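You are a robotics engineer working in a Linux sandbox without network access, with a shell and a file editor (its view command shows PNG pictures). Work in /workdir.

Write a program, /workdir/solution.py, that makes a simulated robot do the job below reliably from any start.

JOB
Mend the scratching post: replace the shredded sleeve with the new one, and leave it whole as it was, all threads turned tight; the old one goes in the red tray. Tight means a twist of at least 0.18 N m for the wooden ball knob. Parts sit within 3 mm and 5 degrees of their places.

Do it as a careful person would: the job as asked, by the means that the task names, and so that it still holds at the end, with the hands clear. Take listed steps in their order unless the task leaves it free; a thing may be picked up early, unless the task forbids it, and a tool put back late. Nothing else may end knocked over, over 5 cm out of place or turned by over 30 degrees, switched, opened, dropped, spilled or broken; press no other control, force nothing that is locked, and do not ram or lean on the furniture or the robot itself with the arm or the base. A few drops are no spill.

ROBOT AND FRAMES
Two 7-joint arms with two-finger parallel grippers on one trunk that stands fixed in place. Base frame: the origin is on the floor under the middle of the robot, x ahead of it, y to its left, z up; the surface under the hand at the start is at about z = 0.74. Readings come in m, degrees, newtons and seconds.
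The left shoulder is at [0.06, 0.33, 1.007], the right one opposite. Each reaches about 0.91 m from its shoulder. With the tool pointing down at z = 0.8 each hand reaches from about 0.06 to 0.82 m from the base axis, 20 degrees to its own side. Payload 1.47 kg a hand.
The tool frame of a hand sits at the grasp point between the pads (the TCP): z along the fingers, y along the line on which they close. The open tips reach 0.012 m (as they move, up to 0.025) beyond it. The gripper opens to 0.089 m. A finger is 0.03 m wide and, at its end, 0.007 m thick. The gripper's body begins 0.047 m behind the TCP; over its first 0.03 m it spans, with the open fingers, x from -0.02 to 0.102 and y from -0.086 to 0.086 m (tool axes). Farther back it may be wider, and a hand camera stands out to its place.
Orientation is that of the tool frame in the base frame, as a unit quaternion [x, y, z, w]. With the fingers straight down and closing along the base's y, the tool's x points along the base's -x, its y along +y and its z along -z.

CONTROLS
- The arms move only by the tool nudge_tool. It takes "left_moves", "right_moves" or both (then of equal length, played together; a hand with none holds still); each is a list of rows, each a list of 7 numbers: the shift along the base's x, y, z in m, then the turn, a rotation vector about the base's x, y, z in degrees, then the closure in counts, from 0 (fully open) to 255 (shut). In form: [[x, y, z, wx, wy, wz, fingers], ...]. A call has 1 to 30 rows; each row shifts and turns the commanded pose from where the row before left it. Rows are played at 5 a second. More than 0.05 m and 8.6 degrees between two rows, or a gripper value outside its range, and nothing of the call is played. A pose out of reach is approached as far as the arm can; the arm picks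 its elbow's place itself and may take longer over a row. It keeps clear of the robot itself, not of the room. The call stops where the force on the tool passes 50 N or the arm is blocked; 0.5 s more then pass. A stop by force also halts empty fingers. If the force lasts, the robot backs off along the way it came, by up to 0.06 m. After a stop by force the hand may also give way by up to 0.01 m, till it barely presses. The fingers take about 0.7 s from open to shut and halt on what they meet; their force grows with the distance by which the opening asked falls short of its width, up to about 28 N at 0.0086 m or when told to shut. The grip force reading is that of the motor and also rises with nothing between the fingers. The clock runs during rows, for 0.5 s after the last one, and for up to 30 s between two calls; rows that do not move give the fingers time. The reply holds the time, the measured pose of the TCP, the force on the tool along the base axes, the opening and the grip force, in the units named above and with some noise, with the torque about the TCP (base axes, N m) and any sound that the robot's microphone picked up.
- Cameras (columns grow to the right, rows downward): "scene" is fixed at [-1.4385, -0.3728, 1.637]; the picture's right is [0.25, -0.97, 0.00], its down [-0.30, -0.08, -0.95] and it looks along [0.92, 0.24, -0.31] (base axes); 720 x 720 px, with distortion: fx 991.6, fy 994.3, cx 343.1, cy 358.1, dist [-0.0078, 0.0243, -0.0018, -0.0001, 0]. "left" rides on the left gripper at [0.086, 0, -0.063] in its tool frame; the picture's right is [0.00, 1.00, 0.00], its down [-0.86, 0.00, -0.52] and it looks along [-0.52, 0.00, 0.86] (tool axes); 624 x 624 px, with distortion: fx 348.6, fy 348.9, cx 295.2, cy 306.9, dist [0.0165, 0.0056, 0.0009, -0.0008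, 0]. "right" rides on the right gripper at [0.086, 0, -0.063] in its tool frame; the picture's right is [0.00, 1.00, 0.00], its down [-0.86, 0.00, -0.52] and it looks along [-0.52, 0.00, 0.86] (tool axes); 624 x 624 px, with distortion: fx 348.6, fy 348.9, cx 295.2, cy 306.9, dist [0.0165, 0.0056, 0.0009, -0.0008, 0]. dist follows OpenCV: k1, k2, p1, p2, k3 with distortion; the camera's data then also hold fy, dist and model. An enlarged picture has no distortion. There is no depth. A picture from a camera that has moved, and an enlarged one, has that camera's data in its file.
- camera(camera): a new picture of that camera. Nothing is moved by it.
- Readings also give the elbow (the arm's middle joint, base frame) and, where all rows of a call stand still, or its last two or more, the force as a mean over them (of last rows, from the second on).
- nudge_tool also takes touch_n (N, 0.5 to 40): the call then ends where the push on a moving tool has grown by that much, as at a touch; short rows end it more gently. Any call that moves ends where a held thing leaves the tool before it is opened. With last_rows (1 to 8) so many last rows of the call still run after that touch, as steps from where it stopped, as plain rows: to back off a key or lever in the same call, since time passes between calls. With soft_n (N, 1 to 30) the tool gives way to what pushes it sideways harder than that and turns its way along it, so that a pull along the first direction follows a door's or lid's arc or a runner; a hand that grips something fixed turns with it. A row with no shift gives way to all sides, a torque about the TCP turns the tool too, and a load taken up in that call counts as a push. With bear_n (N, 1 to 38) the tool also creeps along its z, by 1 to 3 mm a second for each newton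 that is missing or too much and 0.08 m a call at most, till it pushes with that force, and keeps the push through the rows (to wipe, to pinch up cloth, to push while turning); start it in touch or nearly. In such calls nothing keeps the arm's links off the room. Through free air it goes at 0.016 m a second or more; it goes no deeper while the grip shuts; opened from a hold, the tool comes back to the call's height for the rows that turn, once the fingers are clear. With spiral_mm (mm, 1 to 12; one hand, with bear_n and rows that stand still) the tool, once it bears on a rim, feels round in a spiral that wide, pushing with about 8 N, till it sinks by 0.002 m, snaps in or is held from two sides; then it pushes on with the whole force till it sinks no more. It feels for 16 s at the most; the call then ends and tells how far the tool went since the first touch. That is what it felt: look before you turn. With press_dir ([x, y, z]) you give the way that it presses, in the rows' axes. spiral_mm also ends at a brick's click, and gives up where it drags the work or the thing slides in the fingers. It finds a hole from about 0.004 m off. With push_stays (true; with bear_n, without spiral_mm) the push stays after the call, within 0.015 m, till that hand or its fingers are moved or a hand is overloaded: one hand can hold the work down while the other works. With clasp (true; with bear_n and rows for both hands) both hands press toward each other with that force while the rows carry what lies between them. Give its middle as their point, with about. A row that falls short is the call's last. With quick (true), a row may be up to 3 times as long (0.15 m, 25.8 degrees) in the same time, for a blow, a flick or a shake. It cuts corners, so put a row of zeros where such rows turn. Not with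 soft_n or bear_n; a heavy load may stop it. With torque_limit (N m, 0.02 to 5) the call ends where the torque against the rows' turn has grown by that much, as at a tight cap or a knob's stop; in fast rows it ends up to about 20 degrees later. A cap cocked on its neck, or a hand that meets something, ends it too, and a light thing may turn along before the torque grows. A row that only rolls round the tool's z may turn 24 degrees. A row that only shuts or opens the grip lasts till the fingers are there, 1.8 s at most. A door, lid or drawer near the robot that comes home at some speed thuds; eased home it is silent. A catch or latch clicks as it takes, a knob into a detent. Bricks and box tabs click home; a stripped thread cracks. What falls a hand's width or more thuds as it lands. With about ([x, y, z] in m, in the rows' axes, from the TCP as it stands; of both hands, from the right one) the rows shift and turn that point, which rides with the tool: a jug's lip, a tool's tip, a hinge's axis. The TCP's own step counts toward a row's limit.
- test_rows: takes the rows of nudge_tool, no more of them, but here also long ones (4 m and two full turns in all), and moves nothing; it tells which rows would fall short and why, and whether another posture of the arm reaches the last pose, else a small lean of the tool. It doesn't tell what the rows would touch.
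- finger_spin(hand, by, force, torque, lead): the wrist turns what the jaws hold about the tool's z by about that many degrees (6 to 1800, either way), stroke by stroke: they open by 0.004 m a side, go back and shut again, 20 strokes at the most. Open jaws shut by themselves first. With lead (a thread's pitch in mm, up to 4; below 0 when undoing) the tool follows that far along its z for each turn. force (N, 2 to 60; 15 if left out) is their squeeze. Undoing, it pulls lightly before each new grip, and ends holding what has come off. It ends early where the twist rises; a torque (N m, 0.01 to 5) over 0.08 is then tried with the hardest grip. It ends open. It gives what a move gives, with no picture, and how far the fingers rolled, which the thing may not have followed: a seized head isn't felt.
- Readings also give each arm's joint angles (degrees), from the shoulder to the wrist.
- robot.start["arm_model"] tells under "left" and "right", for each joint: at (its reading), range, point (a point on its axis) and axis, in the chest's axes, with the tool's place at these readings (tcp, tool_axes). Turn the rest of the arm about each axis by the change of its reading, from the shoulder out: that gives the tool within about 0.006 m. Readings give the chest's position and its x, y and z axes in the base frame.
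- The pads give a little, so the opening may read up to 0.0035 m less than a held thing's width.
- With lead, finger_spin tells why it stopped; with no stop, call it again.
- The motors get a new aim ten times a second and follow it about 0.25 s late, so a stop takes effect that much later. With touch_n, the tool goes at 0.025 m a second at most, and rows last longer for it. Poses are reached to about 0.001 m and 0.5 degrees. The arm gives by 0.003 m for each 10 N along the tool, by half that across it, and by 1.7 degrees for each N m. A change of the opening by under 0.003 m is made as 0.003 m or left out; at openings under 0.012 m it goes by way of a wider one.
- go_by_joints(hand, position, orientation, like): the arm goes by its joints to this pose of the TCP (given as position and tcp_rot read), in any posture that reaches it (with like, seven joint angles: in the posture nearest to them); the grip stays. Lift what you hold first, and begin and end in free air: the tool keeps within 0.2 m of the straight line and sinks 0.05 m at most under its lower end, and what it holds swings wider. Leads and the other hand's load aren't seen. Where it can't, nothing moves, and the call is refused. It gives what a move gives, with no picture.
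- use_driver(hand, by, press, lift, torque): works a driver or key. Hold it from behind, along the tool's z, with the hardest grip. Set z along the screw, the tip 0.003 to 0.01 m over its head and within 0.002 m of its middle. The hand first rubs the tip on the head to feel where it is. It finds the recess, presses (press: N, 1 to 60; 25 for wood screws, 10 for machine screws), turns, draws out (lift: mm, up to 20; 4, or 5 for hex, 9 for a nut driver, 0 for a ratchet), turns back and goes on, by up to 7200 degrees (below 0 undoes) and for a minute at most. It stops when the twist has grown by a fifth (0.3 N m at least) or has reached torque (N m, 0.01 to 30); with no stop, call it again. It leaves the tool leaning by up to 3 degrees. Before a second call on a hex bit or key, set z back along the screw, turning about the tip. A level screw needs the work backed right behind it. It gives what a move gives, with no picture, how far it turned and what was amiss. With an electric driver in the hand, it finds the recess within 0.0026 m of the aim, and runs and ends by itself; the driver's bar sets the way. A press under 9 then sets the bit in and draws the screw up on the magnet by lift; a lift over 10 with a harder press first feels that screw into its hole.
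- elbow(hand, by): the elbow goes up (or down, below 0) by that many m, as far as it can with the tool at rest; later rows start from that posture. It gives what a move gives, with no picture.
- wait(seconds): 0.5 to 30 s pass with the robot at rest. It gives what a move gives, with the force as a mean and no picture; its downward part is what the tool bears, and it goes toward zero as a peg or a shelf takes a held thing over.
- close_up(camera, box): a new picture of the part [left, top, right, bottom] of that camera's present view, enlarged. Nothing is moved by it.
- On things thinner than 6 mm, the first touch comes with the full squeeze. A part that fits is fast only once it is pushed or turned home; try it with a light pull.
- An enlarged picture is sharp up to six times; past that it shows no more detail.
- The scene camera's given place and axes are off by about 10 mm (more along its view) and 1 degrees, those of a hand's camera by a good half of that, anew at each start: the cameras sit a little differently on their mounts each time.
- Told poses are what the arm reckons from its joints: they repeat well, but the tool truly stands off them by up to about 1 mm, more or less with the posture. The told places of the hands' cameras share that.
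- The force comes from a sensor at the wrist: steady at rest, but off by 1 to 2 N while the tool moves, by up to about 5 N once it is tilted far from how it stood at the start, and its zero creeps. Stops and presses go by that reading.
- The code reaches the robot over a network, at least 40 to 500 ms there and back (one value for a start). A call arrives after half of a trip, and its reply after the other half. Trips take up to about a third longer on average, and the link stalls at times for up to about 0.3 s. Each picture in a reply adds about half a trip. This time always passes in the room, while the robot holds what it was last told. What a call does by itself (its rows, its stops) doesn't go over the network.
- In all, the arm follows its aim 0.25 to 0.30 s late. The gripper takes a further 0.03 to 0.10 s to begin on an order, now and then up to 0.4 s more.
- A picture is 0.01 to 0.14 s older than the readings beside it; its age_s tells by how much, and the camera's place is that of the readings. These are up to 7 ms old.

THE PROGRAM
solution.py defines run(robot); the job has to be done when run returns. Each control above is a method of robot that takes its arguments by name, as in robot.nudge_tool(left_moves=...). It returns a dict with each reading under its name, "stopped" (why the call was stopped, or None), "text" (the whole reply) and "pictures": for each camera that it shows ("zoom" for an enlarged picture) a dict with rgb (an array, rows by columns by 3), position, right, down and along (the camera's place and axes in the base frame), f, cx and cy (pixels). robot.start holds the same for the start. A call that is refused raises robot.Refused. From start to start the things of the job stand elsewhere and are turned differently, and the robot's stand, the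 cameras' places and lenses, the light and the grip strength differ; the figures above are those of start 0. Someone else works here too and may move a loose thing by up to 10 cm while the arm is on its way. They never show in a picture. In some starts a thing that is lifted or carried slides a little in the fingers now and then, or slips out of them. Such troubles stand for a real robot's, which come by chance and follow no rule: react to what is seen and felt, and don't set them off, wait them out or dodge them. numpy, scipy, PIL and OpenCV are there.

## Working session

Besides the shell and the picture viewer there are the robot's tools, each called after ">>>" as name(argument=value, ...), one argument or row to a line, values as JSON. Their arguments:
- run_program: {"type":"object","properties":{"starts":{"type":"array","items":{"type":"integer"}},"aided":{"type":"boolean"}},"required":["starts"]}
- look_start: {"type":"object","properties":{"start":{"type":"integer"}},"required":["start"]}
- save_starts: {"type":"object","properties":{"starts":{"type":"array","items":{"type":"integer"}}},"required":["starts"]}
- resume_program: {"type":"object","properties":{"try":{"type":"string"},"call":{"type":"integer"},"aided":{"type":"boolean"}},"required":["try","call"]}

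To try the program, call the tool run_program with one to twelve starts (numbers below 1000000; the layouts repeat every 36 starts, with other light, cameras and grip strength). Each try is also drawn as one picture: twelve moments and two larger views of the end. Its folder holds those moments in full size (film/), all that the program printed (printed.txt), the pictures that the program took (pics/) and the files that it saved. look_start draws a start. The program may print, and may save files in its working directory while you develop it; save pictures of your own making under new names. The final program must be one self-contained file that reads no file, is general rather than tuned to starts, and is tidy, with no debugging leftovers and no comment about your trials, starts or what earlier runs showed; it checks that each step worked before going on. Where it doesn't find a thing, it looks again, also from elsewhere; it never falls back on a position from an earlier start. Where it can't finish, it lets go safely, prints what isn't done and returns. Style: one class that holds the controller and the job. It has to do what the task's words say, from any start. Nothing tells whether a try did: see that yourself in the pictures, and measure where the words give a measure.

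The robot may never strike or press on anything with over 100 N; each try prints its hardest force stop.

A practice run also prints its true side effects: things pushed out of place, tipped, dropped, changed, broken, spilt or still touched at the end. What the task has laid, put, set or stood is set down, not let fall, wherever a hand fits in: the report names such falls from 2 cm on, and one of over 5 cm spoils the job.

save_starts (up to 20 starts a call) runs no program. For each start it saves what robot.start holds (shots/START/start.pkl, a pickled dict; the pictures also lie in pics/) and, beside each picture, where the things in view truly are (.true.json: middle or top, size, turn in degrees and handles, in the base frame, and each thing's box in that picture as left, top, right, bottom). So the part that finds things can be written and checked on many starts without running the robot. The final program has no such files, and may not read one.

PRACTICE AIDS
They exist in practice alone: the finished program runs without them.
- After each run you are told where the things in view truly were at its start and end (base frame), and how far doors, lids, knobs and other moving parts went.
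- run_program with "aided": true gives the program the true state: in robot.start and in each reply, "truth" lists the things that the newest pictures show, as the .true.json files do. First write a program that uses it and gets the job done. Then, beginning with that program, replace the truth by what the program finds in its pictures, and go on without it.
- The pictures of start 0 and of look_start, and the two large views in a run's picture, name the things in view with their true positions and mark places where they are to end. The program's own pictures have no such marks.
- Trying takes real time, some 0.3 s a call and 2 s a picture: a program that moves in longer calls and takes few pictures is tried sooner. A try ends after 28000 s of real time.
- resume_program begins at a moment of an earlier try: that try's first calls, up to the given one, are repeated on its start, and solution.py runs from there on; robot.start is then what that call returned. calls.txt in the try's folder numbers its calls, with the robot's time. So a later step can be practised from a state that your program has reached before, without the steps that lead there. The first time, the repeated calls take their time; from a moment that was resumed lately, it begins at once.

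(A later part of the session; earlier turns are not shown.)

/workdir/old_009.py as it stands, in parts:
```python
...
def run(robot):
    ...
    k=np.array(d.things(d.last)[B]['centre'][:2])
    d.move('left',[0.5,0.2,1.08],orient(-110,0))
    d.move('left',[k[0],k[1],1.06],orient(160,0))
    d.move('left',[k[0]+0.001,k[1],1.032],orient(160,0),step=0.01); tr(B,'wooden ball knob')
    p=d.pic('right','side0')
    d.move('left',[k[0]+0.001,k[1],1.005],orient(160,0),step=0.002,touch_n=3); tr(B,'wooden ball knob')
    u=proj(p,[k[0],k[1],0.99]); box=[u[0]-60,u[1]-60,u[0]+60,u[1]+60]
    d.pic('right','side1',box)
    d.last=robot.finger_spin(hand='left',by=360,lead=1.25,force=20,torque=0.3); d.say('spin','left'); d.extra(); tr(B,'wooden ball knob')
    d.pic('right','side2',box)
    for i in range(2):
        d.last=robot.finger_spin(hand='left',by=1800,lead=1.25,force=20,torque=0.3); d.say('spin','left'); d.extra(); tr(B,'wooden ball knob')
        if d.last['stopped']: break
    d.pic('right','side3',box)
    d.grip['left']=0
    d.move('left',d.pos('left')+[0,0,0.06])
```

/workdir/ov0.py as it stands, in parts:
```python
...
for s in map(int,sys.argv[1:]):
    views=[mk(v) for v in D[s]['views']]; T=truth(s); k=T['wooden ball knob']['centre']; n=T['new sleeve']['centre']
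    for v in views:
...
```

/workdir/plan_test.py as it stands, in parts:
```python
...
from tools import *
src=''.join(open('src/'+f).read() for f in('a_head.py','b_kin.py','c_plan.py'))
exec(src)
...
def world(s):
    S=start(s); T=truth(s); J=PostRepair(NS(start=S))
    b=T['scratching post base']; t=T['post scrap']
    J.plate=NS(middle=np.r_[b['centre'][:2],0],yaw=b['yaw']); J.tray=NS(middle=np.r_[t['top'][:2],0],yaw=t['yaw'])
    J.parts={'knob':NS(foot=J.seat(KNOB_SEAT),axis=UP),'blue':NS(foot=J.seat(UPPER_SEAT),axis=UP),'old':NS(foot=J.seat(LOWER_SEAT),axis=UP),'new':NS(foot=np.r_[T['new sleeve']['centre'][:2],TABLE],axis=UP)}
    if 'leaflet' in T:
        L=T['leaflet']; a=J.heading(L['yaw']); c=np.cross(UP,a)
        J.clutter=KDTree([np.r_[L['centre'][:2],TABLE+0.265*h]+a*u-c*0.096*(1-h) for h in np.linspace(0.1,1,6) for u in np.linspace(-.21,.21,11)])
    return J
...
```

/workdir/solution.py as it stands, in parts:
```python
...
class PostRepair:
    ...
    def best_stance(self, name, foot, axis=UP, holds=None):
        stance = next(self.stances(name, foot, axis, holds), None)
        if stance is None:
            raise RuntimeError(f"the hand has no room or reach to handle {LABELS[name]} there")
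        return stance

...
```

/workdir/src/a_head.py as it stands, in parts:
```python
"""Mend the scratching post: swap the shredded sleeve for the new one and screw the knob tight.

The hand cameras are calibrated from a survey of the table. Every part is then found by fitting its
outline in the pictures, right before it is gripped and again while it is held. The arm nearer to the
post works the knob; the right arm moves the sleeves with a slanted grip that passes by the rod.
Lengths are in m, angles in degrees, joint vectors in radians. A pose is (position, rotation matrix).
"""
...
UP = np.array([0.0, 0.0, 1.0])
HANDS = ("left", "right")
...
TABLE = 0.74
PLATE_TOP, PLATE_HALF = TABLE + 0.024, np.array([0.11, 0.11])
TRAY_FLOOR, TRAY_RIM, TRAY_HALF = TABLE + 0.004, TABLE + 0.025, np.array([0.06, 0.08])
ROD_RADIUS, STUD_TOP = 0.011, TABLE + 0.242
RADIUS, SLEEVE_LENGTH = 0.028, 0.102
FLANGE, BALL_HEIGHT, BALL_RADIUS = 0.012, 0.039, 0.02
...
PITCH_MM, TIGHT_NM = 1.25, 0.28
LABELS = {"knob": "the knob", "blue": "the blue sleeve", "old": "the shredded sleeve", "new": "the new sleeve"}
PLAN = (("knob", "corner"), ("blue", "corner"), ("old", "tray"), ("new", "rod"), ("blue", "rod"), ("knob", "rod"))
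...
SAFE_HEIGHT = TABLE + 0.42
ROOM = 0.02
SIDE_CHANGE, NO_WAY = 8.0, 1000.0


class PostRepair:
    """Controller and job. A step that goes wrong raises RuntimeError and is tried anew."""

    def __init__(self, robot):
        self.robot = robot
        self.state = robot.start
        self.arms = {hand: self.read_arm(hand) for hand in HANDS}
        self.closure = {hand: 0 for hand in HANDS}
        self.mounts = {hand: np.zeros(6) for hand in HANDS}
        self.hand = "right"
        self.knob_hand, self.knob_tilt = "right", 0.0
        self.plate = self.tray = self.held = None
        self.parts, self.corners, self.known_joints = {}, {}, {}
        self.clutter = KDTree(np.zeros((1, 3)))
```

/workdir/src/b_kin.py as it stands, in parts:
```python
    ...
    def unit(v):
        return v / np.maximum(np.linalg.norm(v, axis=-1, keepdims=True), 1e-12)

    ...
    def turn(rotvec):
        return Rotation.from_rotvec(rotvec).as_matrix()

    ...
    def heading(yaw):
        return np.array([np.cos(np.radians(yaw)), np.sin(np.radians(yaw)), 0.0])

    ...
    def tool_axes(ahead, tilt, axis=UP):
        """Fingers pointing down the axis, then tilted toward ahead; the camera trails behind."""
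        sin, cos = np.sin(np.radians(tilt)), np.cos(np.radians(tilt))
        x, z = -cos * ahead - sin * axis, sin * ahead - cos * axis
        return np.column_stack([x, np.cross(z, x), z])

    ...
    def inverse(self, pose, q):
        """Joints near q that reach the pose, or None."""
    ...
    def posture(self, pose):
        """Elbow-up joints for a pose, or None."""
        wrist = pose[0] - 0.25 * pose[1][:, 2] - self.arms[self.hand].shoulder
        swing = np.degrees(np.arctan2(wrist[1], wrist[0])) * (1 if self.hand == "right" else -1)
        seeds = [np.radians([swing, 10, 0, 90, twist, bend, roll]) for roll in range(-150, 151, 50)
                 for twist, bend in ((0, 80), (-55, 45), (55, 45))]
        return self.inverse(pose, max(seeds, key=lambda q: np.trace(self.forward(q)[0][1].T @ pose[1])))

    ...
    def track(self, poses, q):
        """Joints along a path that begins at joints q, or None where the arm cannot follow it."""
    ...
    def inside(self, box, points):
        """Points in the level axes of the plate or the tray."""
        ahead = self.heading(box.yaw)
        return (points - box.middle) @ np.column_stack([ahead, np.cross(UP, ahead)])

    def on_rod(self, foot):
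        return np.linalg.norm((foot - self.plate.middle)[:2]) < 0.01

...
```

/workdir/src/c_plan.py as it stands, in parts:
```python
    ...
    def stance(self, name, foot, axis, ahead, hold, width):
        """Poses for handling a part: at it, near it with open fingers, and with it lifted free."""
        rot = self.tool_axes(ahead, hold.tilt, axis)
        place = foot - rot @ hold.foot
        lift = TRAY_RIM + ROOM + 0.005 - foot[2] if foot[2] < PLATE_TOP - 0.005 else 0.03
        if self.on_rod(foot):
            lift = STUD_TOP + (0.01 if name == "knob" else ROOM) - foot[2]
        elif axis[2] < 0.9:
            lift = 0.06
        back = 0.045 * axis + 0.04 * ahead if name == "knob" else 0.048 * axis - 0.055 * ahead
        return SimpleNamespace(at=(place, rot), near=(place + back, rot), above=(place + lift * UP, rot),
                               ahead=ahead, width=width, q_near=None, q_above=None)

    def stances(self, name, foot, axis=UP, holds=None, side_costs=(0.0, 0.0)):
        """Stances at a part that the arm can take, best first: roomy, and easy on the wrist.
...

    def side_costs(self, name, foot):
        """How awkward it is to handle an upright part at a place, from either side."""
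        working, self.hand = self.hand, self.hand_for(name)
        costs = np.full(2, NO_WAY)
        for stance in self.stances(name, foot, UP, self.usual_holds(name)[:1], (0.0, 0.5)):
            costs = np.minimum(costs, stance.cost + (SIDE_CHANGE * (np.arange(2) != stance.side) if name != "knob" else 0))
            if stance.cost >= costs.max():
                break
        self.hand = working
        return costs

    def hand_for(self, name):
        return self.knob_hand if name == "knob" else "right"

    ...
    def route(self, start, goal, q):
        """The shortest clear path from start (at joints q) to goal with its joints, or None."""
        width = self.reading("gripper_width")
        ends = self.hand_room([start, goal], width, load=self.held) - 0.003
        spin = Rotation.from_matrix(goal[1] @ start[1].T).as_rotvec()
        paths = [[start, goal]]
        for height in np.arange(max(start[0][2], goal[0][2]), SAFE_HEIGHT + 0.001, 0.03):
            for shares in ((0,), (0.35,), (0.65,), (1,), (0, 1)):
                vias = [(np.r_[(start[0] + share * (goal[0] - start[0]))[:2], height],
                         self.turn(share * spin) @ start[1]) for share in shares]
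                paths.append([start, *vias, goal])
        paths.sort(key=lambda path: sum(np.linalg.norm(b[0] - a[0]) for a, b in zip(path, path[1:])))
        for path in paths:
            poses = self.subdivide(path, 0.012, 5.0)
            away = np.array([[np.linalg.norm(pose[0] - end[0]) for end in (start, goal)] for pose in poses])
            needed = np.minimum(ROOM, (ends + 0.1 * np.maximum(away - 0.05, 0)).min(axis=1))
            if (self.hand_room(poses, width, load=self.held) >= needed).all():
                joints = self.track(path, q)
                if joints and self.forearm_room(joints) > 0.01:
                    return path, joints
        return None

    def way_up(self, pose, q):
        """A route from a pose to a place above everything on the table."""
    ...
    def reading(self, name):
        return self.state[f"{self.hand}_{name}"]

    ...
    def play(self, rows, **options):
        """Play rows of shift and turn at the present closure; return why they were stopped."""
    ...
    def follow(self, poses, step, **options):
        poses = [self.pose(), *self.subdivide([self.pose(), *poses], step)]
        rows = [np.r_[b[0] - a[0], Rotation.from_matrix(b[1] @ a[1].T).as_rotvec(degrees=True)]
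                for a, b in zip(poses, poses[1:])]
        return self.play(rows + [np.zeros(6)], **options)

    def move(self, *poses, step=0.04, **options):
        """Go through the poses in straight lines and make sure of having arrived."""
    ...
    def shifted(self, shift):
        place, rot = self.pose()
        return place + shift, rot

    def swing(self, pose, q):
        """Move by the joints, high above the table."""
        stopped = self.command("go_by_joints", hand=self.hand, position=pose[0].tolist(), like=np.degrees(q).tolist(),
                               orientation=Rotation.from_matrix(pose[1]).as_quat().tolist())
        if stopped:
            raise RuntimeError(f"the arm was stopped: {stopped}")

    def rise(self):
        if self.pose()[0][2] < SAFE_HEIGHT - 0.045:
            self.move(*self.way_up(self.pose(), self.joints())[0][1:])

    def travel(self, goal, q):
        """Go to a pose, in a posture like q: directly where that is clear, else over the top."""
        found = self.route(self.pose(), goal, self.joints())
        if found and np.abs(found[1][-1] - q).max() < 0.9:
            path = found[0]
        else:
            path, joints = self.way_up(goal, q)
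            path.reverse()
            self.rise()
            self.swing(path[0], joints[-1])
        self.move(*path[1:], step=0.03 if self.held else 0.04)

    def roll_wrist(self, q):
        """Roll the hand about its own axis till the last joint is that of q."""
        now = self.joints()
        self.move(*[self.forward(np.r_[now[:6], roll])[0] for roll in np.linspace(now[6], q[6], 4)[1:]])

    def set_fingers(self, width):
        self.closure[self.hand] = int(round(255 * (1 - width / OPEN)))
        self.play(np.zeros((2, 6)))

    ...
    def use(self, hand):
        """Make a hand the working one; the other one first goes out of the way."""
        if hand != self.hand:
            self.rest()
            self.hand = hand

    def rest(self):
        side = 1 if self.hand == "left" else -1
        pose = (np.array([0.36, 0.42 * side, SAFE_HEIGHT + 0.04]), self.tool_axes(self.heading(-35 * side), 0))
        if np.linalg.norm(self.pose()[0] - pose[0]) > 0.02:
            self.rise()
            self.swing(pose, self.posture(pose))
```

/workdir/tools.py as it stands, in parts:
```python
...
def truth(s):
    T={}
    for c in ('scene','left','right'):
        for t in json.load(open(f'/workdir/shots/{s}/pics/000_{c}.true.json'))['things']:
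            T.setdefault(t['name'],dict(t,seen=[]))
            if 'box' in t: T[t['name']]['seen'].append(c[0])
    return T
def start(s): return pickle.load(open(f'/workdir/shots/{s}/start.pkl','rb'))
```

```bash
cd /workdir/src && python3 - <<'EOF'
s=open('c_plan.py').read()
a=s.index("    def travel(self"); b=s.index("    def roll_wrist")
s=s[:a]+'''    def travel(self, goal, q, onward=()):
        """Go to a pose: directly if that is clear and the arm can go onward, else over the top to joints q."""
        found = self.route(self.pose(), goal, self.joints())
        if found and np.abs(found[1][-1] - q).max() < 1.0 and self.track([goal, *onward], found[1][-1]):
            path = found[0]
        else:
            path, joints = self.way_up(goal, q)
            path = path[::-1]
            self.rise()
            self.swing(path[0], joints[-1])
        self.move(*path[1:], step=0.03 if self.held else 0.04)

'''+s[b:]
s=s.replace('''    def side_costs(self''','''    def best_stance(self, name, *arguments):
        stance = next(self.stances(name, *arguments), None)
        if stance is None:
            raise RuntimeError(f"the hand has no room or reach for {LABELS[name]}")
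        return stance

    def side_costs(self''')
s=s.replace("ahead=ahead, width=width, q_near=None, q_above=None)","axis=axis, ahead=ahead, hold=hold, width=width, q_near=None, q_above=None)")
open('c_plan.py','w').write(s)
EOF
cat > e_job.py <<'EOF'
    # ------------------------------------------------------------------ handling the parts

    def load_foot(self):
        place, rot = self.pose()
        return place + rot @ self.held.foot

    def spin(self, by):
        """Turn the knob along its thread; return why the turning stopped."""
        options = {"lead": PITCH_MM, "torque": TIGHT_NM} if by > 0 else {"lead": -PITCH_MM}
        return self.command("finger_spin", hand=self.hand, by=by, force=30, **options) or self.state["text"]

    def approach(self, name, goal):
        """Bring the open fingers round a part, following it if it has been moved."""
        for _ in range(5):
            part = self.parts[name]
            stance = self.best_stance(name, part.foot, part.axis, None, self.side_costs(name, goal))
            self.travel(stance.near, stance.q_near, [stance.at, stance.above])
            self.set_fingers(stance.width)
            if self.recheck(name) > 0.006:
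                continue
            part = self.parts[name]
            flipped = part.axis @ stance.axis < 0
            foot, axis = (part.foot + SLEEVE_LENGTH * part.axis, -part.axis) if flipped else (part.foot, part.axis)
            ahead = self.unit(stance.ahead - axis * (stance.ahead @ axis))
            stance = self.stance(name, foot, axis, ahead, stance.hold, stance.width)
            self.move(stance.at, step=0.01, touch_n=8)
            if self.recheck(name) < 0.005:
                self.parts[name] = SimpleNamespace(foot=foot, axis=axis)
                return stance
            self.move(stance.near, step=0.02)
        raise RuntimeError(f"{LABELS[name]} does not stay in one place")

    def unscrew(self):
        for _ in range(8):
            if "come off" in self.spin(-1800):
                return
        raise RuntimeError("the knob does not come off its thread")

    def pick(self, name, goal):
        stance = self.approach(name, goal)
        q = self.joints()
        threaded = name == "knob" and self.on_rod(self.parts[name].foot)
        if threaded:
            self.unscrew()
        self.set_fingers(0.0)
        width = self.reading("gripper_width")
        if abs(width - 2 * (BALL_RADIUS if name == "knob" else RADIUS)) > 0.006:
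            raise RuntimeError(f"the fingers did not close on {LABELS[name]}")
        del self.parts[name]
        self.held = SimpleNamespace(name=name, width=width, foot=stance.hold.foot, axis=stance.axis @ stance.at[1],
                                    tilt=stance.hold.tilt, cost=0.0)
        self.move(self.shifted((stance.above[0] - self.pose()[0]) * UP), step=0.015)
        if threaded:
            self.roll_wrist(q)
        self.check_load()
        self.move(self.shifted(max(stance.above[0][2] - stance.at[0][2] + stance.foot[2] - self.load_foot()[2], 0) * UP))

    def lower(self, goal):
        """Let the load down until it rests at the goal's height, giving way to the rod on the way."""
        free = self.force()
        for _ in range(16):
            height = self.load_foot()[2] - goal[2]
            if height > 0.01:
                touched = self.follow([self.shifted((0.006 - height) * UP)], 0.005, touch_n=4)
            else:
                touched = self.follow([self.shifted(-0.014 * UP)], 0.002, touch_n=3)
            height = self.load_foot()[2] - goal[2]
            if touched and height < 0.005:
                return
            if height < -0.02 or touched and not self.on_rod(goal) and height < 0.012:
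                break
            if touched:
                push = (self.force() - free) * [1, 1, 0]
                self.play([np.r_[0.001 * self.unit(push) * (np.linalg.norm(push) > 0.5) + 0.001 * UP, 0, 0, 0]])
        raise RuntimeError(f"{LABELS[self.held.name]} does not come to rest in its place")

    def start_thread(self):
        """Feel the knob onto the stud."""
        self.follow([self.shifted((STUD_TOP - 0.01 - self.load_foot()[2]) * UP)], 0.002, touch_n=3)
        if self.load_foot()[2] > STUD_TOP - 0.0035:
            self.play(np.zeros((10, 6)), bear_n=8, spiral_mm=5, press_dir=[0, 0, -1])
        if not STUD_TOP - 0.012 < self.load_foot()[2] < STUD_TOP - 0.003:
            raise RuntimeError("the knob does not go onto the stud")

    def tighten(self):
        for _ in range(8):
            if "twist" in self.spin(1800):
                return
        raise RuntimeError("the knob does not get tight")

    def put(self, name, place):
        for _ in range(4):
            goal = self.goal(name, place)
            side_costs = SIDE_CHANGE * (np.arange(2) != (self.joints()[6] < 0))
            stance = self.best_stance(name, goal, UP, [self.held], side_costs)
            inward = self.unit((self.arms[self.hand].shoulder - goal) * [1, 1, 0])
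            entry = (stance.above[0] + 0.06 * inward * (place == "rod"), stance.above[1])
            q = self.inverse(entry, stance.q_above)
            self.travel(entry, stance.q_above if q is None else q, [stance.above, stance.at, stance.near])
            self.check_load(place)
            if np.linalg.norm(self.goal(name, place) - goal) < 0.008:
                break
        for _ in range(3):
            goal = self.goal(name, place)
            stance = self.stance(name, goal, UP, stance.ahead, self.held, stance.width)
            climb = max(stance.above[0][2] - self.pose()[0][2], 0)
            self.move(self.shifted(climb * UP), stance.above, step=0.015)
            if self.check_load() < 0.0015:
                break
        q = self.joints()
        if name == "knob" and place == "rod":
            self.start_thread()
            self.held = None
            self.parts[name] = SimpleNamespace(foot=goal, axis=UP)
            self.tighten()
            self.set_fingers(stance.width)
            self.roll_wrist(q)
        else:
            self.lower(goal)
            self.parts[name] = SimpleNamespace(foot=np.r_[self.load_foot()[:2], goal[2]], axis=UP)
            self.held = None
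            self.set_fingers(stance.width)
        self.move(self.shifted(stance.near[0] - stance.at[0]), step=0.015)
        self.recheck(name)

    # ------------------------------------------------------------------ the job

    def is_at(self, name, place):
        part = self.parts.get(name)
        if part is None or part.axis[2] < 0.98:
            return False
        if place == "corner":
            return not self.on_rod(part.foot)
        offset = part.foot - self.goal(name, place)
        return abs(offset[2]) < 0.005 and np.linalg.norm(offset[:2]) < 0.015

    def bring(self, name, place):
        for _ in range(6):
            try:
                if self.is_at(name, place):
                    return
                if not self.held:
                    self.use(self.hand_for(name))
                    self.pick(name, self.goal(name, place))
                self.put(name, place)
            except (RuntimeError, self.robot.Refused) as setback:
                print(f"Trying again: {setback}.")
                raise
        raise RuntimeError(f"{LABELS[name]} could not be brought to its place")

    def mend(self):
        self.survey()
        self.plan_work()
        for name, place in PLAN:
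            self.bring(name, place)
        self.rest()


def run(robot):
    PostRepair(robot).mend()
EOF
sed -i 's/axis=axis, ahead=ahead, hold=hold/foot=foot, axis=axis, ahead=ahead, hold=hold/' c_plan.py
cat > d_vision.py <<'EOF'
    # ------------------------------------------------------------------ pictures

    def view(self, hand, reply):
        """An undistorted picture of a hand camera with its told place."""
        picture = reply["pictures"][hand]
        lens = np.array([[picture["f"], 0, picture["cx"]], [0, picture.get("fy", picture["f"]), picture["cy"]], [0, 0, 1]])
        told = np.column_stack([picture["right"], picture["down"], picture["along"]])
        view = SimpleNamespace(
            hand=hand, lens=lens, told=(np.array(picture["position"]), Rotation.from_matrix(told).as_matrix()),
            rgb=cv2.undistort(np.asarray(picture["rgb"], np.uint8), lens, np.array(picture.get("dist", np.zeros(5)))),
            tool=(np.array(self.state[hand + "_position"]), Rotation.from_quat(self.state[hand + "_tcp_rot"]).as_matrix()),
            width=self.state[hand + "_gripper_width"], maps={})
        view.eye, view.rot = self.camera_pose(view, self.mounts[hand])
        return view

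    def look(self):
        self.command("wait", seconds=0.5)
        return self.view(self.hand, self.robot.camera(camera=self.hand))

    def camera_pose(self, view, mount):
        place, rot = view.told
        return place + rot @ mount[:3], rot @ self.turn(mount[3:])

    @staticmethod
    def project(view, points):
        local = (points - view.eye) @ view.rot
        return (local / np.maximum(local[..., 2:], 1e-3)) @ view.lens[:2].T

    @staticmethod
    def match_features(views):
        """Pairs of views (i, j) and the rays in each to the same feature."""
        sift = cv2.SIFT_create(2500, contrastThreshold=0.02, enable_precise_upscale=True)
        features, matches = [], []
        for view in views:
            keys, codes = sift.detectAndCompute(cv2.cvtColor(view.rgb, cv2.COLOR_RGB2GRAY), None)
            pixels = np.array([(*key.pt, 1.0) for key in keys])
            features.append((pixels, np.sqrt(codes / codes.sum(axis=1, keepdims=True))))
        for (i, (pixels_i, codes_i)), (j, (pixels_j, codes_j)) in itertools.combinations(enumerate(features), 2):
            unlike = 1 - codes_i @ codes_j.T
            partner = unlike.argmin(axis=1)
            best, second = np.partition(unlike, 1, axis=1)[:, :2].T
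            good = (best < 0.64 * second) & (unlike.argmin(axis=0)[partner] == np.arange(len(partner)))
            good &= np.linalg.norm(pixels_i - pixels_j[partner], axis=1) > 4  # else it is on the hand itself
            matches += [(i, j, a, b) for a, b in zip(pixels_i[good] @ np.linalg.inv(views[i].lens).T,
                                                     pixels_j[partner[good]] @ np.linalg.inv(views[j].lens).T)]
        return [np.array(column) for column in zip(*matches)]

    def calibrate(self, views):
        """Find how the cameras sit on their mounts, so that rays to the same feature meet; return those points."""
        first, second, rays_a, rays_b = self.match_features(views)

        def rays(mounts):
            poses = [self.camera_pose(view, mounts.reshape(2, 6)[HANDS.index(view.hand)]) for view in views]
            eyes, rots = (np.array(column) for column in zip(*poses))
            return (eyes[first], eyes[second] - eyes[first],
                    np.einsum("nij,nj->ni", rots[first], rays_a), np.einsum("nij,nj->ni", rots[second], rays_b))

        def misses(mounts):
            _, base, a, b = rays(mounts)
            normal_a, normal_b = np.cross(base, a), np.cross(base, b)
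            return views[0].lens[0, 0] * (a * normal_b).sum(axis=1) / np.sqrt((normal_a ** 2 + normal_b ** 2).sum(axis=1))

        mounts, spread = np.zeros(12), np.tile([0.008] * 3 + [0.015] * 3, 2)
        for gate, scale in ((25, 4.0), (6, 1.0), (1.5, 0.4)):
            keep = np.abs(misses(mounts)) < gate
            mounts = least_squares(lambda x: np.r_[misses(x)[keep], 0.3 * x / spread], mounts,
                                   loss="cauchy", f_scale=scale, x_scale=spread).x
        if keep.sum() < 100:
            raise RuntimeError("the pictures have too little in common to calibrate the cameras")
        self.mounts = dict(zip(HANDS, mounts.reshape(2, 6)))
        for view in views:
            view.eye, view.rot = self.camera_pose(view, self.mounts[view.hand])
        eye, base, a, b = (column[keep] for column in rays(mounts))
        normal = np.cross(a, b)
        return eye + a * ((np.cross(base, b) * normal).sum(axis=1) / (normal ** 2).sum(axis=1))[:, None]

    def map_clutter(self, points):
        """Keep the well confirmed points that stand on the table apart from the work, as columns."""
        points = points[(points[:, 2] > TABLE + 0.02) & (points[:, 2] < SAFE_HEIGHT) & (points[:, 0] > 0.15)]
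        points = points[KDTree(points).query_ball_point(points, 0.012, return_length=True) >= 3]
        apart = (np.abs(self.inside(self.plate, points)) > PLATE_HALF + 0.01).any(axis=1)
        apart &= (np.abs(self.inside(self.tray, points)) > TRAY_HALF + 0.015).any(axis=1)
        apart &= np.linalg.norm((points - self.parts["new"].foot)[:, :2], axis=1) > RADIUS + 0.025
        columns = [(x, y, z) for x, y, top in points[apart] for z in np.arange(top, TABLE, -0.015)]
        self.clutter = KDTree(np.unique(np.round(np.array(columns + [(0, 0, 0)]) / 0.008), axis=0) * 0.008)

    def look_from(self, place, yaw, tilt):
        pose = (np.array(place, float), self.tool_axes(self.heading(yaw), tilt))
        self.rise()
        self.swing(pose, self.posture(pose))
        return self.look()

    def survey(self):
        views = [self.view(hand, self.robot.start) for hand in HANDS]
        for hand, *spot in SURVEY:
            if hand == "right" and self.hand == "right" and len(views) == 2:
                pass
            self.hand, last = hand, self.hand
            if last == "left" and hand == "right":
                self.hand = "left"; self.rest(); self.hand = "right"
            views.append(self.look_from(*spot))
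        points = self.calibrate(views)
        self.find_work(views)
        self.map_clutter(points)

EOF
python3 - <<'EOF'
s=open('d_vision.py').read()
a=s.index("    def survey(self)")
s=s[:a]+'''    def survey(self):
        """Look over the table with both hands; calibrate the cameras and find everything."""
        views = [self.view(hand, self.robot.start) for hand in HANDS]
        for hand, *spot in SURVEY:
            self.use(hand)
            views.append(self.look_from(*spot))
        points = self.calibrate(views)
        self.find_work(views)
        self.map_clutter(points)

'''
open('d_vision.py','w').write(s)
s=open('a_head.py').read()
s=s.replace('self.hand = "right"\n        self.knob','self.hand = "left"\n        self.knob')
s=s.replace("ROOM = 0.02\n",'''ROOM = 0.02
SURVEY = (("left", (0.36, 0.22, 1.18), 0, -5), ("left", (0.42, 0.24, 1.16), -70, 0),
          ("right", (0.38, -0.14, 1.18), 15, 0), ("right", (0.38, -0.02, 1.18), 0, -8),
          ("right", (0.40, 0.08, 1.15), -25, -15), ("right", (0.50, -0.10, 1.15), 80, -12),
          ("right", (0.45, -0.20, 1.13), 60, 20))
''')
open('a_head.py','w').write(s)
EOF
cat > dev.py <<'EOF'


# ================= development harness =================
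import pickle, time, traceback
NAMES = {"knob": "wooden ball knob", "blue": "blue sleeve", "old": "shredded sleeve", "new": "new sleeve"}
np.set_printoptions(precision=4, suppress=True, linewidth=200)
class Dev(PostRepair):
    def __init__(self, robot):
        self.logf = open("log.txt", "w", buffering=1); self.truth = {}; self.shots = []; self.tag = ""; self.ncall = 0
        super().__init__(robot); self.learn(robot.start)
    def log(self, *a): print(*a, file=self.logf)
    def learn(self, r):
        for t in r.get("truth") or []: self.truth[t["name"]] = t
    def command(self, control, **a):
        try: return super().command(control, **a)
        finally:
            self.learn(self.state); r = self.reading
            o = {k: v for k, v in a.items() if k not in ("hand", "position", "orientation", "like") and not k.endswith("moves")}
            n = len(a.get(self.hand + "_moves", []))
            extra = " | ".join(x for x in self.state["text"].split("\n") if not x.startswith(("left_", "right_", "chest", "time", "stopped")))
            if control != "wait" or self.tag == "force":
                self.log(f"  {self.state['time']:6.1f} {self.hand[0]} {control[:6]}{n or ''} {o or ''} p{r('position')} F{r('contact_force')} w{r('gripper_width')} q{[round(x) for x in r('joint angles')]} {self.state['stopped'] or ''} {extra}")
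    def force(self):
        self.tag = "force"; f = super().force(); self.tag = ""; return f
    def view(self, hand, reply):
        v = super().view(hand, reply); self.learn(reply)
        st = [f.name for f in traceback.extract_stack()][-6:-1]
        import copy
        self.shots.append(dict(hand=hand, lens=v.lens, told=v.told, tool=v.tool, width=v.width, png=cv2.imencode(".png", v.rgb)[1], truth=copy.deepcopy(self.truth), fresh=[t["name"] for t in reply.get("truth") or []],
                               held=copy.deepcopy(self.held), parts=copy.deepcopy(self.parts), plate=copy.deepcopy(self.plate), tray=copy.deepcopy(self.tray), stack=st, time=self.state["time"]))
        return v
    def true_part(self, name):
        t = self.truth[NAMES[name]]; c = np.array(t["centre"])
        return SimpleNamespace(foot=c - UP * (0.0295 if name == "knob" else 0.051), axis=UP, tilt=t["tilt"])
    def pick(self, name, goal): self.log("PICK", name); super().pick(name, goal)
    def put(self, name, place): self.log("PUT", name, place); super().put(name, place)
    def plan_work(self): super().plan_work(); self.log("PLAN", self.knob_hand, self.knob_tilt, self.corners, "clutter", self.clutter.n)
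class Aided(Dev):
    def find_work(self, views):
        b, t = self.truth["scratching post base"], self.truth["post scrap"]
        self.plate = SimpleNamespace(middle=np.r_[b["centre"][:2], 0], yaw=b["yaw"]); self.tray = SimpleNamespace(middle=np.r_[t["top"][:2], 0], yaw=t["yaw"])
        self.parts = {n: self.true_part(n) for n in NAMES}
    def recheck(self, name):
        self.look(); old, self.parts[name] = self.parts[name], self.true_part(name)
        b, t = self.truth["scratching post base"], self.truth["post scrap"]
        self.plate.middle = np.r_[b["centre"][:2], 0]; self.tray.middle = np.r_[t["top"][:2], 0]
        d = np.linalg.norm(old.foot - self.parts[name].foot); self.log("  recheck", name, self.parts[name].foot, "moved %.4f" % d, "base", self.plate.middle[:2], "tray", self.tray.middle[:2]); return d
    def check_load(self, place=None):
        self.look(); p, R = self.pose(); t = self.true_part(self.held.name); f = (t.foot - p) @ R
        self.tray.middle = np.r_[self.truth["post scrap"]["top"][:2], 0]
        d = np.linalg.norm(f - self.held.foot); self.log("  load", self.held.name, "shift", R @ (f - self.held.foot), "tilt", t.tilt); self.held.foot = f; return d
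def run(robot):
    J = KIND(robot)
    try: J.mend()
    except Exception: J.log(traceback.format_exc()); print(traceback.format_exc()[-300:])
    finally: pickle.dump(dict(shots=J.shots, mounts=J.mounts, start={k: v for k, v in robot.start.items() if k != "pictures"}, clutter=J.clutter.data), open("shots.pkl", "wb"))
EOF
cd /workdir && cat > build.sh <<'EOF'
cd /workdir/src; cat a_head.py b_kin.py c_plan.py d_vision.py e_job.py > ../main.py; cd ..
if [ -z "$1" ]; then cp main.py solution.py; else cat main.py src/dev.py > solution.py; [ -n "$2" ] && cat $2 >> solution.py; echo "KIND = $1" >> solution.py; fi
python3 -c "import ast;ast.parse(open('solution.py').read())"; wc -l main.py
EOF
bash build.sh Aided
```

```text
745 main.py
```

>>> run_program(
  starts=[0,12,23,33],
  aided=true,
)

```text
start 0: the program ran to its end; ended at 737 s after 196 calls; force stops 0; side effects: none; picture: runs/016_start0/film.png
truly, at the start (base frame, m): scratching post base middle [0.573, 0.133, 0.861], turned -6.0 degrees; new sleeve middle [0.402, -0.024, 0.791], turned -179.0 degrees; blue sleeve middle [0.573, 0.133, 0.917], turned -6.0 degrees; wooden ball knob middle [0.573, 0.133, 0.997], turned -6.0 degrees; shredded sleeve middle [0.573, 0.133, 0.815], turned -6.0 degrees; post scrap top [0.349, 0.131, 0.744], turned 4.0 degrees; red tray middle [0.349, 0.131, 0.752], turned 4.0 degrees
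truly, at the end (base frame, m): scratching post base middle [0.571, 0.131, 0.861], turned -7.0 degrees; new sleeve middle [0.572, 0.132, 0.815], turned 169.0 degrees; blue sleeve middle [0.572, 0.132, 0.917], turned -12.0 degrees; wooden ball knob middle [0.571, 0.131, 0.997], turned -28.0 degrees; shredded sleeve middle [0.349, 0.131, 0.795], turned 22.0 degrees; post scrap top [0.349, 0.131, 0.744], turned 4.0 degrees; leaflet middle [0.561, 0.44, 0.873], turned -10.0 degrees

start 12: the program ran to its end; ended at 445 s after 98 calls; force stops 0; side effects: post worn is still touched; picture: runs/016_start12/film.png
truly, at the start (base frame, m): scratching post base middle [0.535, 0.262, 0.861], turned 4.0 degrees; new sleeve middle [0.418, 0.068, 0.791], turned 36.0 degrees; blue sleeve middle [0.535, 0.262, 0.917], turned 4.0 degrees; wooden ball knob middle [0.535, 0.262, 0.997], turned 4.0 degrees; shredded sleeve middle [0.535, 0.262, 0.815], turned 4.0 degrees; post scrap top [0.307, 0.294, 0.744], turned 29.0 degrees
truly, at the end (base frame, m): scratching post base middle [0.535, 0.262, 0.861], turned 4.0 degrees; new sleeve middle [0.418, 0.068, 0.791], turned 36.0 degrees; blue sleeve middle [0.624, 0.185, 0.815], turned -6.0 degrees; wooden ball knob middle [0.613, 0.351, 0.793], turned -130.0 degrees; shredded sleeve middle [0.503, 0.223, 1.14], turned 4.0 degrees; post scrap top [0.307, 0.294, 0.744], turned 29.0 degrees; leaflet middle [0.426, 0.582, 0.873], turned 17.0 degrees; yellow lolly mould middle [0.682, 0.344, 0.779], turned 5.0 degrees; purple lolly mould middle [0.725, 0.287, 0.779], turned 5.0 degrees
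Trying again: it found no way there; nothing moved.
)
                 ~~~~~~~~~~~~~~~~~~~~~~~~~~~~^^^^^^^^^^^^^
           ~~~~~~~~~~~~^^
Refused: it found no way there; nothing moved

start 23: the program ran to its end; ended at 514 s after 53 calls; force stops 0; side effects: post knob is still touched; picture: runs/016_start23/film.png
truly, at the start (base frame, m): scratching post base middle [0.655, -0.021, 0.861], turned 12.0 degrees; new sleeve middle [0.385, -0.113, 0.791], turned -100.0 degrees; blue sleeve middle [0.655, -0.021, 0.917], turned 12.0 degrees; wooden ball knob middle [0.655, -0.021, 0.997], turned 12.0 degrees; shredded sleeve middle [0.655, -0.021, 0.815], turned 12.0 degrees; post scrap top [0.406, 0.055, 0.744], turned -1.0 degrees; leaflet middle [0.554, 0.305, 0.873], turned 3.0 degrees; red tray middle [0.406, 0.055, 0.752], turned -1.0 degrees
truly, at the end (base frame, m): scratching post base middle [0.645, -0.024, 0.861], turned 40.0 degrees; new sleeve middle [0.385, -0.113, 0.791], turned -100.0 degrees; blue sleeve middle [0.646, -0.025, 0.917], turned 42.0 degrees; wooden ball knob middle [0.591, -0.12, 0.804], turned -28.0 degrees; shredded sleeve middle [0.646, -0.025, 0.815], turned 42.0 degrees; post scrap top [0.406, 0.055, 0.744], turned -1.0 degrees; red tray middle [0.406, 0.055, 0.752], turned -1.0 degrees; purple lolly mould middle [0.836, 0.094, 0.779], turned 3.0 degrees; yellow lolly mould middle [0.795, 0.153, 0.779], turned 3.0 degrees; green lolly mould middle [0.912, 0.098, 0.779], turned 3.0 degrees; red lolly mould middle [0.871, 0.157, 0.779], turned 3.0 degrees; leaflet middle [0.554, 0.305, 0.873], turned 3.0 degrees; blue lolly mould middle [0.947, 0.161, 0.779], turned 3.0 degrees; orange lolly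 mould middle [0.988, 0.102, 0.779], turned 3.0 degrees
Trying again: the knob does not come to rest in its place.
        ~~~~~~~~~~~^^^^^^^^^^^^^
  File "solution.py", line 704, in put
    self.lower(goal)
    ~~~~~~~~~~^^^^^^
  File "solution.py", line 660, in lower
    raise RuntimeError(f"{LABELS[self.held.name]} does not come to rest in its place")
RuntimeError: the knob does not come to rest in its place

start 33: the program ran to its end; ended at 660 s after 186 calls; force stops 0; side effects: none; picture: runs/016_start33/film.png
truly, at the start (base frame, m): scratching post base middle [0.627, -0.1, 0.861], turned -23.0 degrees; new sleeve middle [0.389, -0.205, 0.791], turned -163.0 degrees; blue sleeve middle [0.627, -0.1, 0.917], turned -23.0 degrees; wooden ball knob middle [0.627, -0.1, 0.997], turned -23.0 degrees; shredded sleeve middle [0.627, -0.1, 0.815], turned -23.0 degrees; post scrap top [0.419, -0.037, 0.744], turned -22.0 degrees; red tray middle [0.419, -0.037, 0.752], turned -22.0 degrees
truly, at the end (base frame, m): scratching post base middle [0.627, -0.1, 0.861], turned -23.0 degrees; new sleeve middle [0.628, -0.1, 0.815], turned 166.0 degrees; blue sleeve middle [0.627, -0.1, 0.917], turned -23.0 degrees; wooden ball knob middle [0.627, -0.1, 0.997], turned -43.0 degrees; shredded sleeve middle [0.419, -0.037, 0.795], turned 17.0 degrees; post scrap top [0.419, -0.037, 0.744], turned -22.0 degrees
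```

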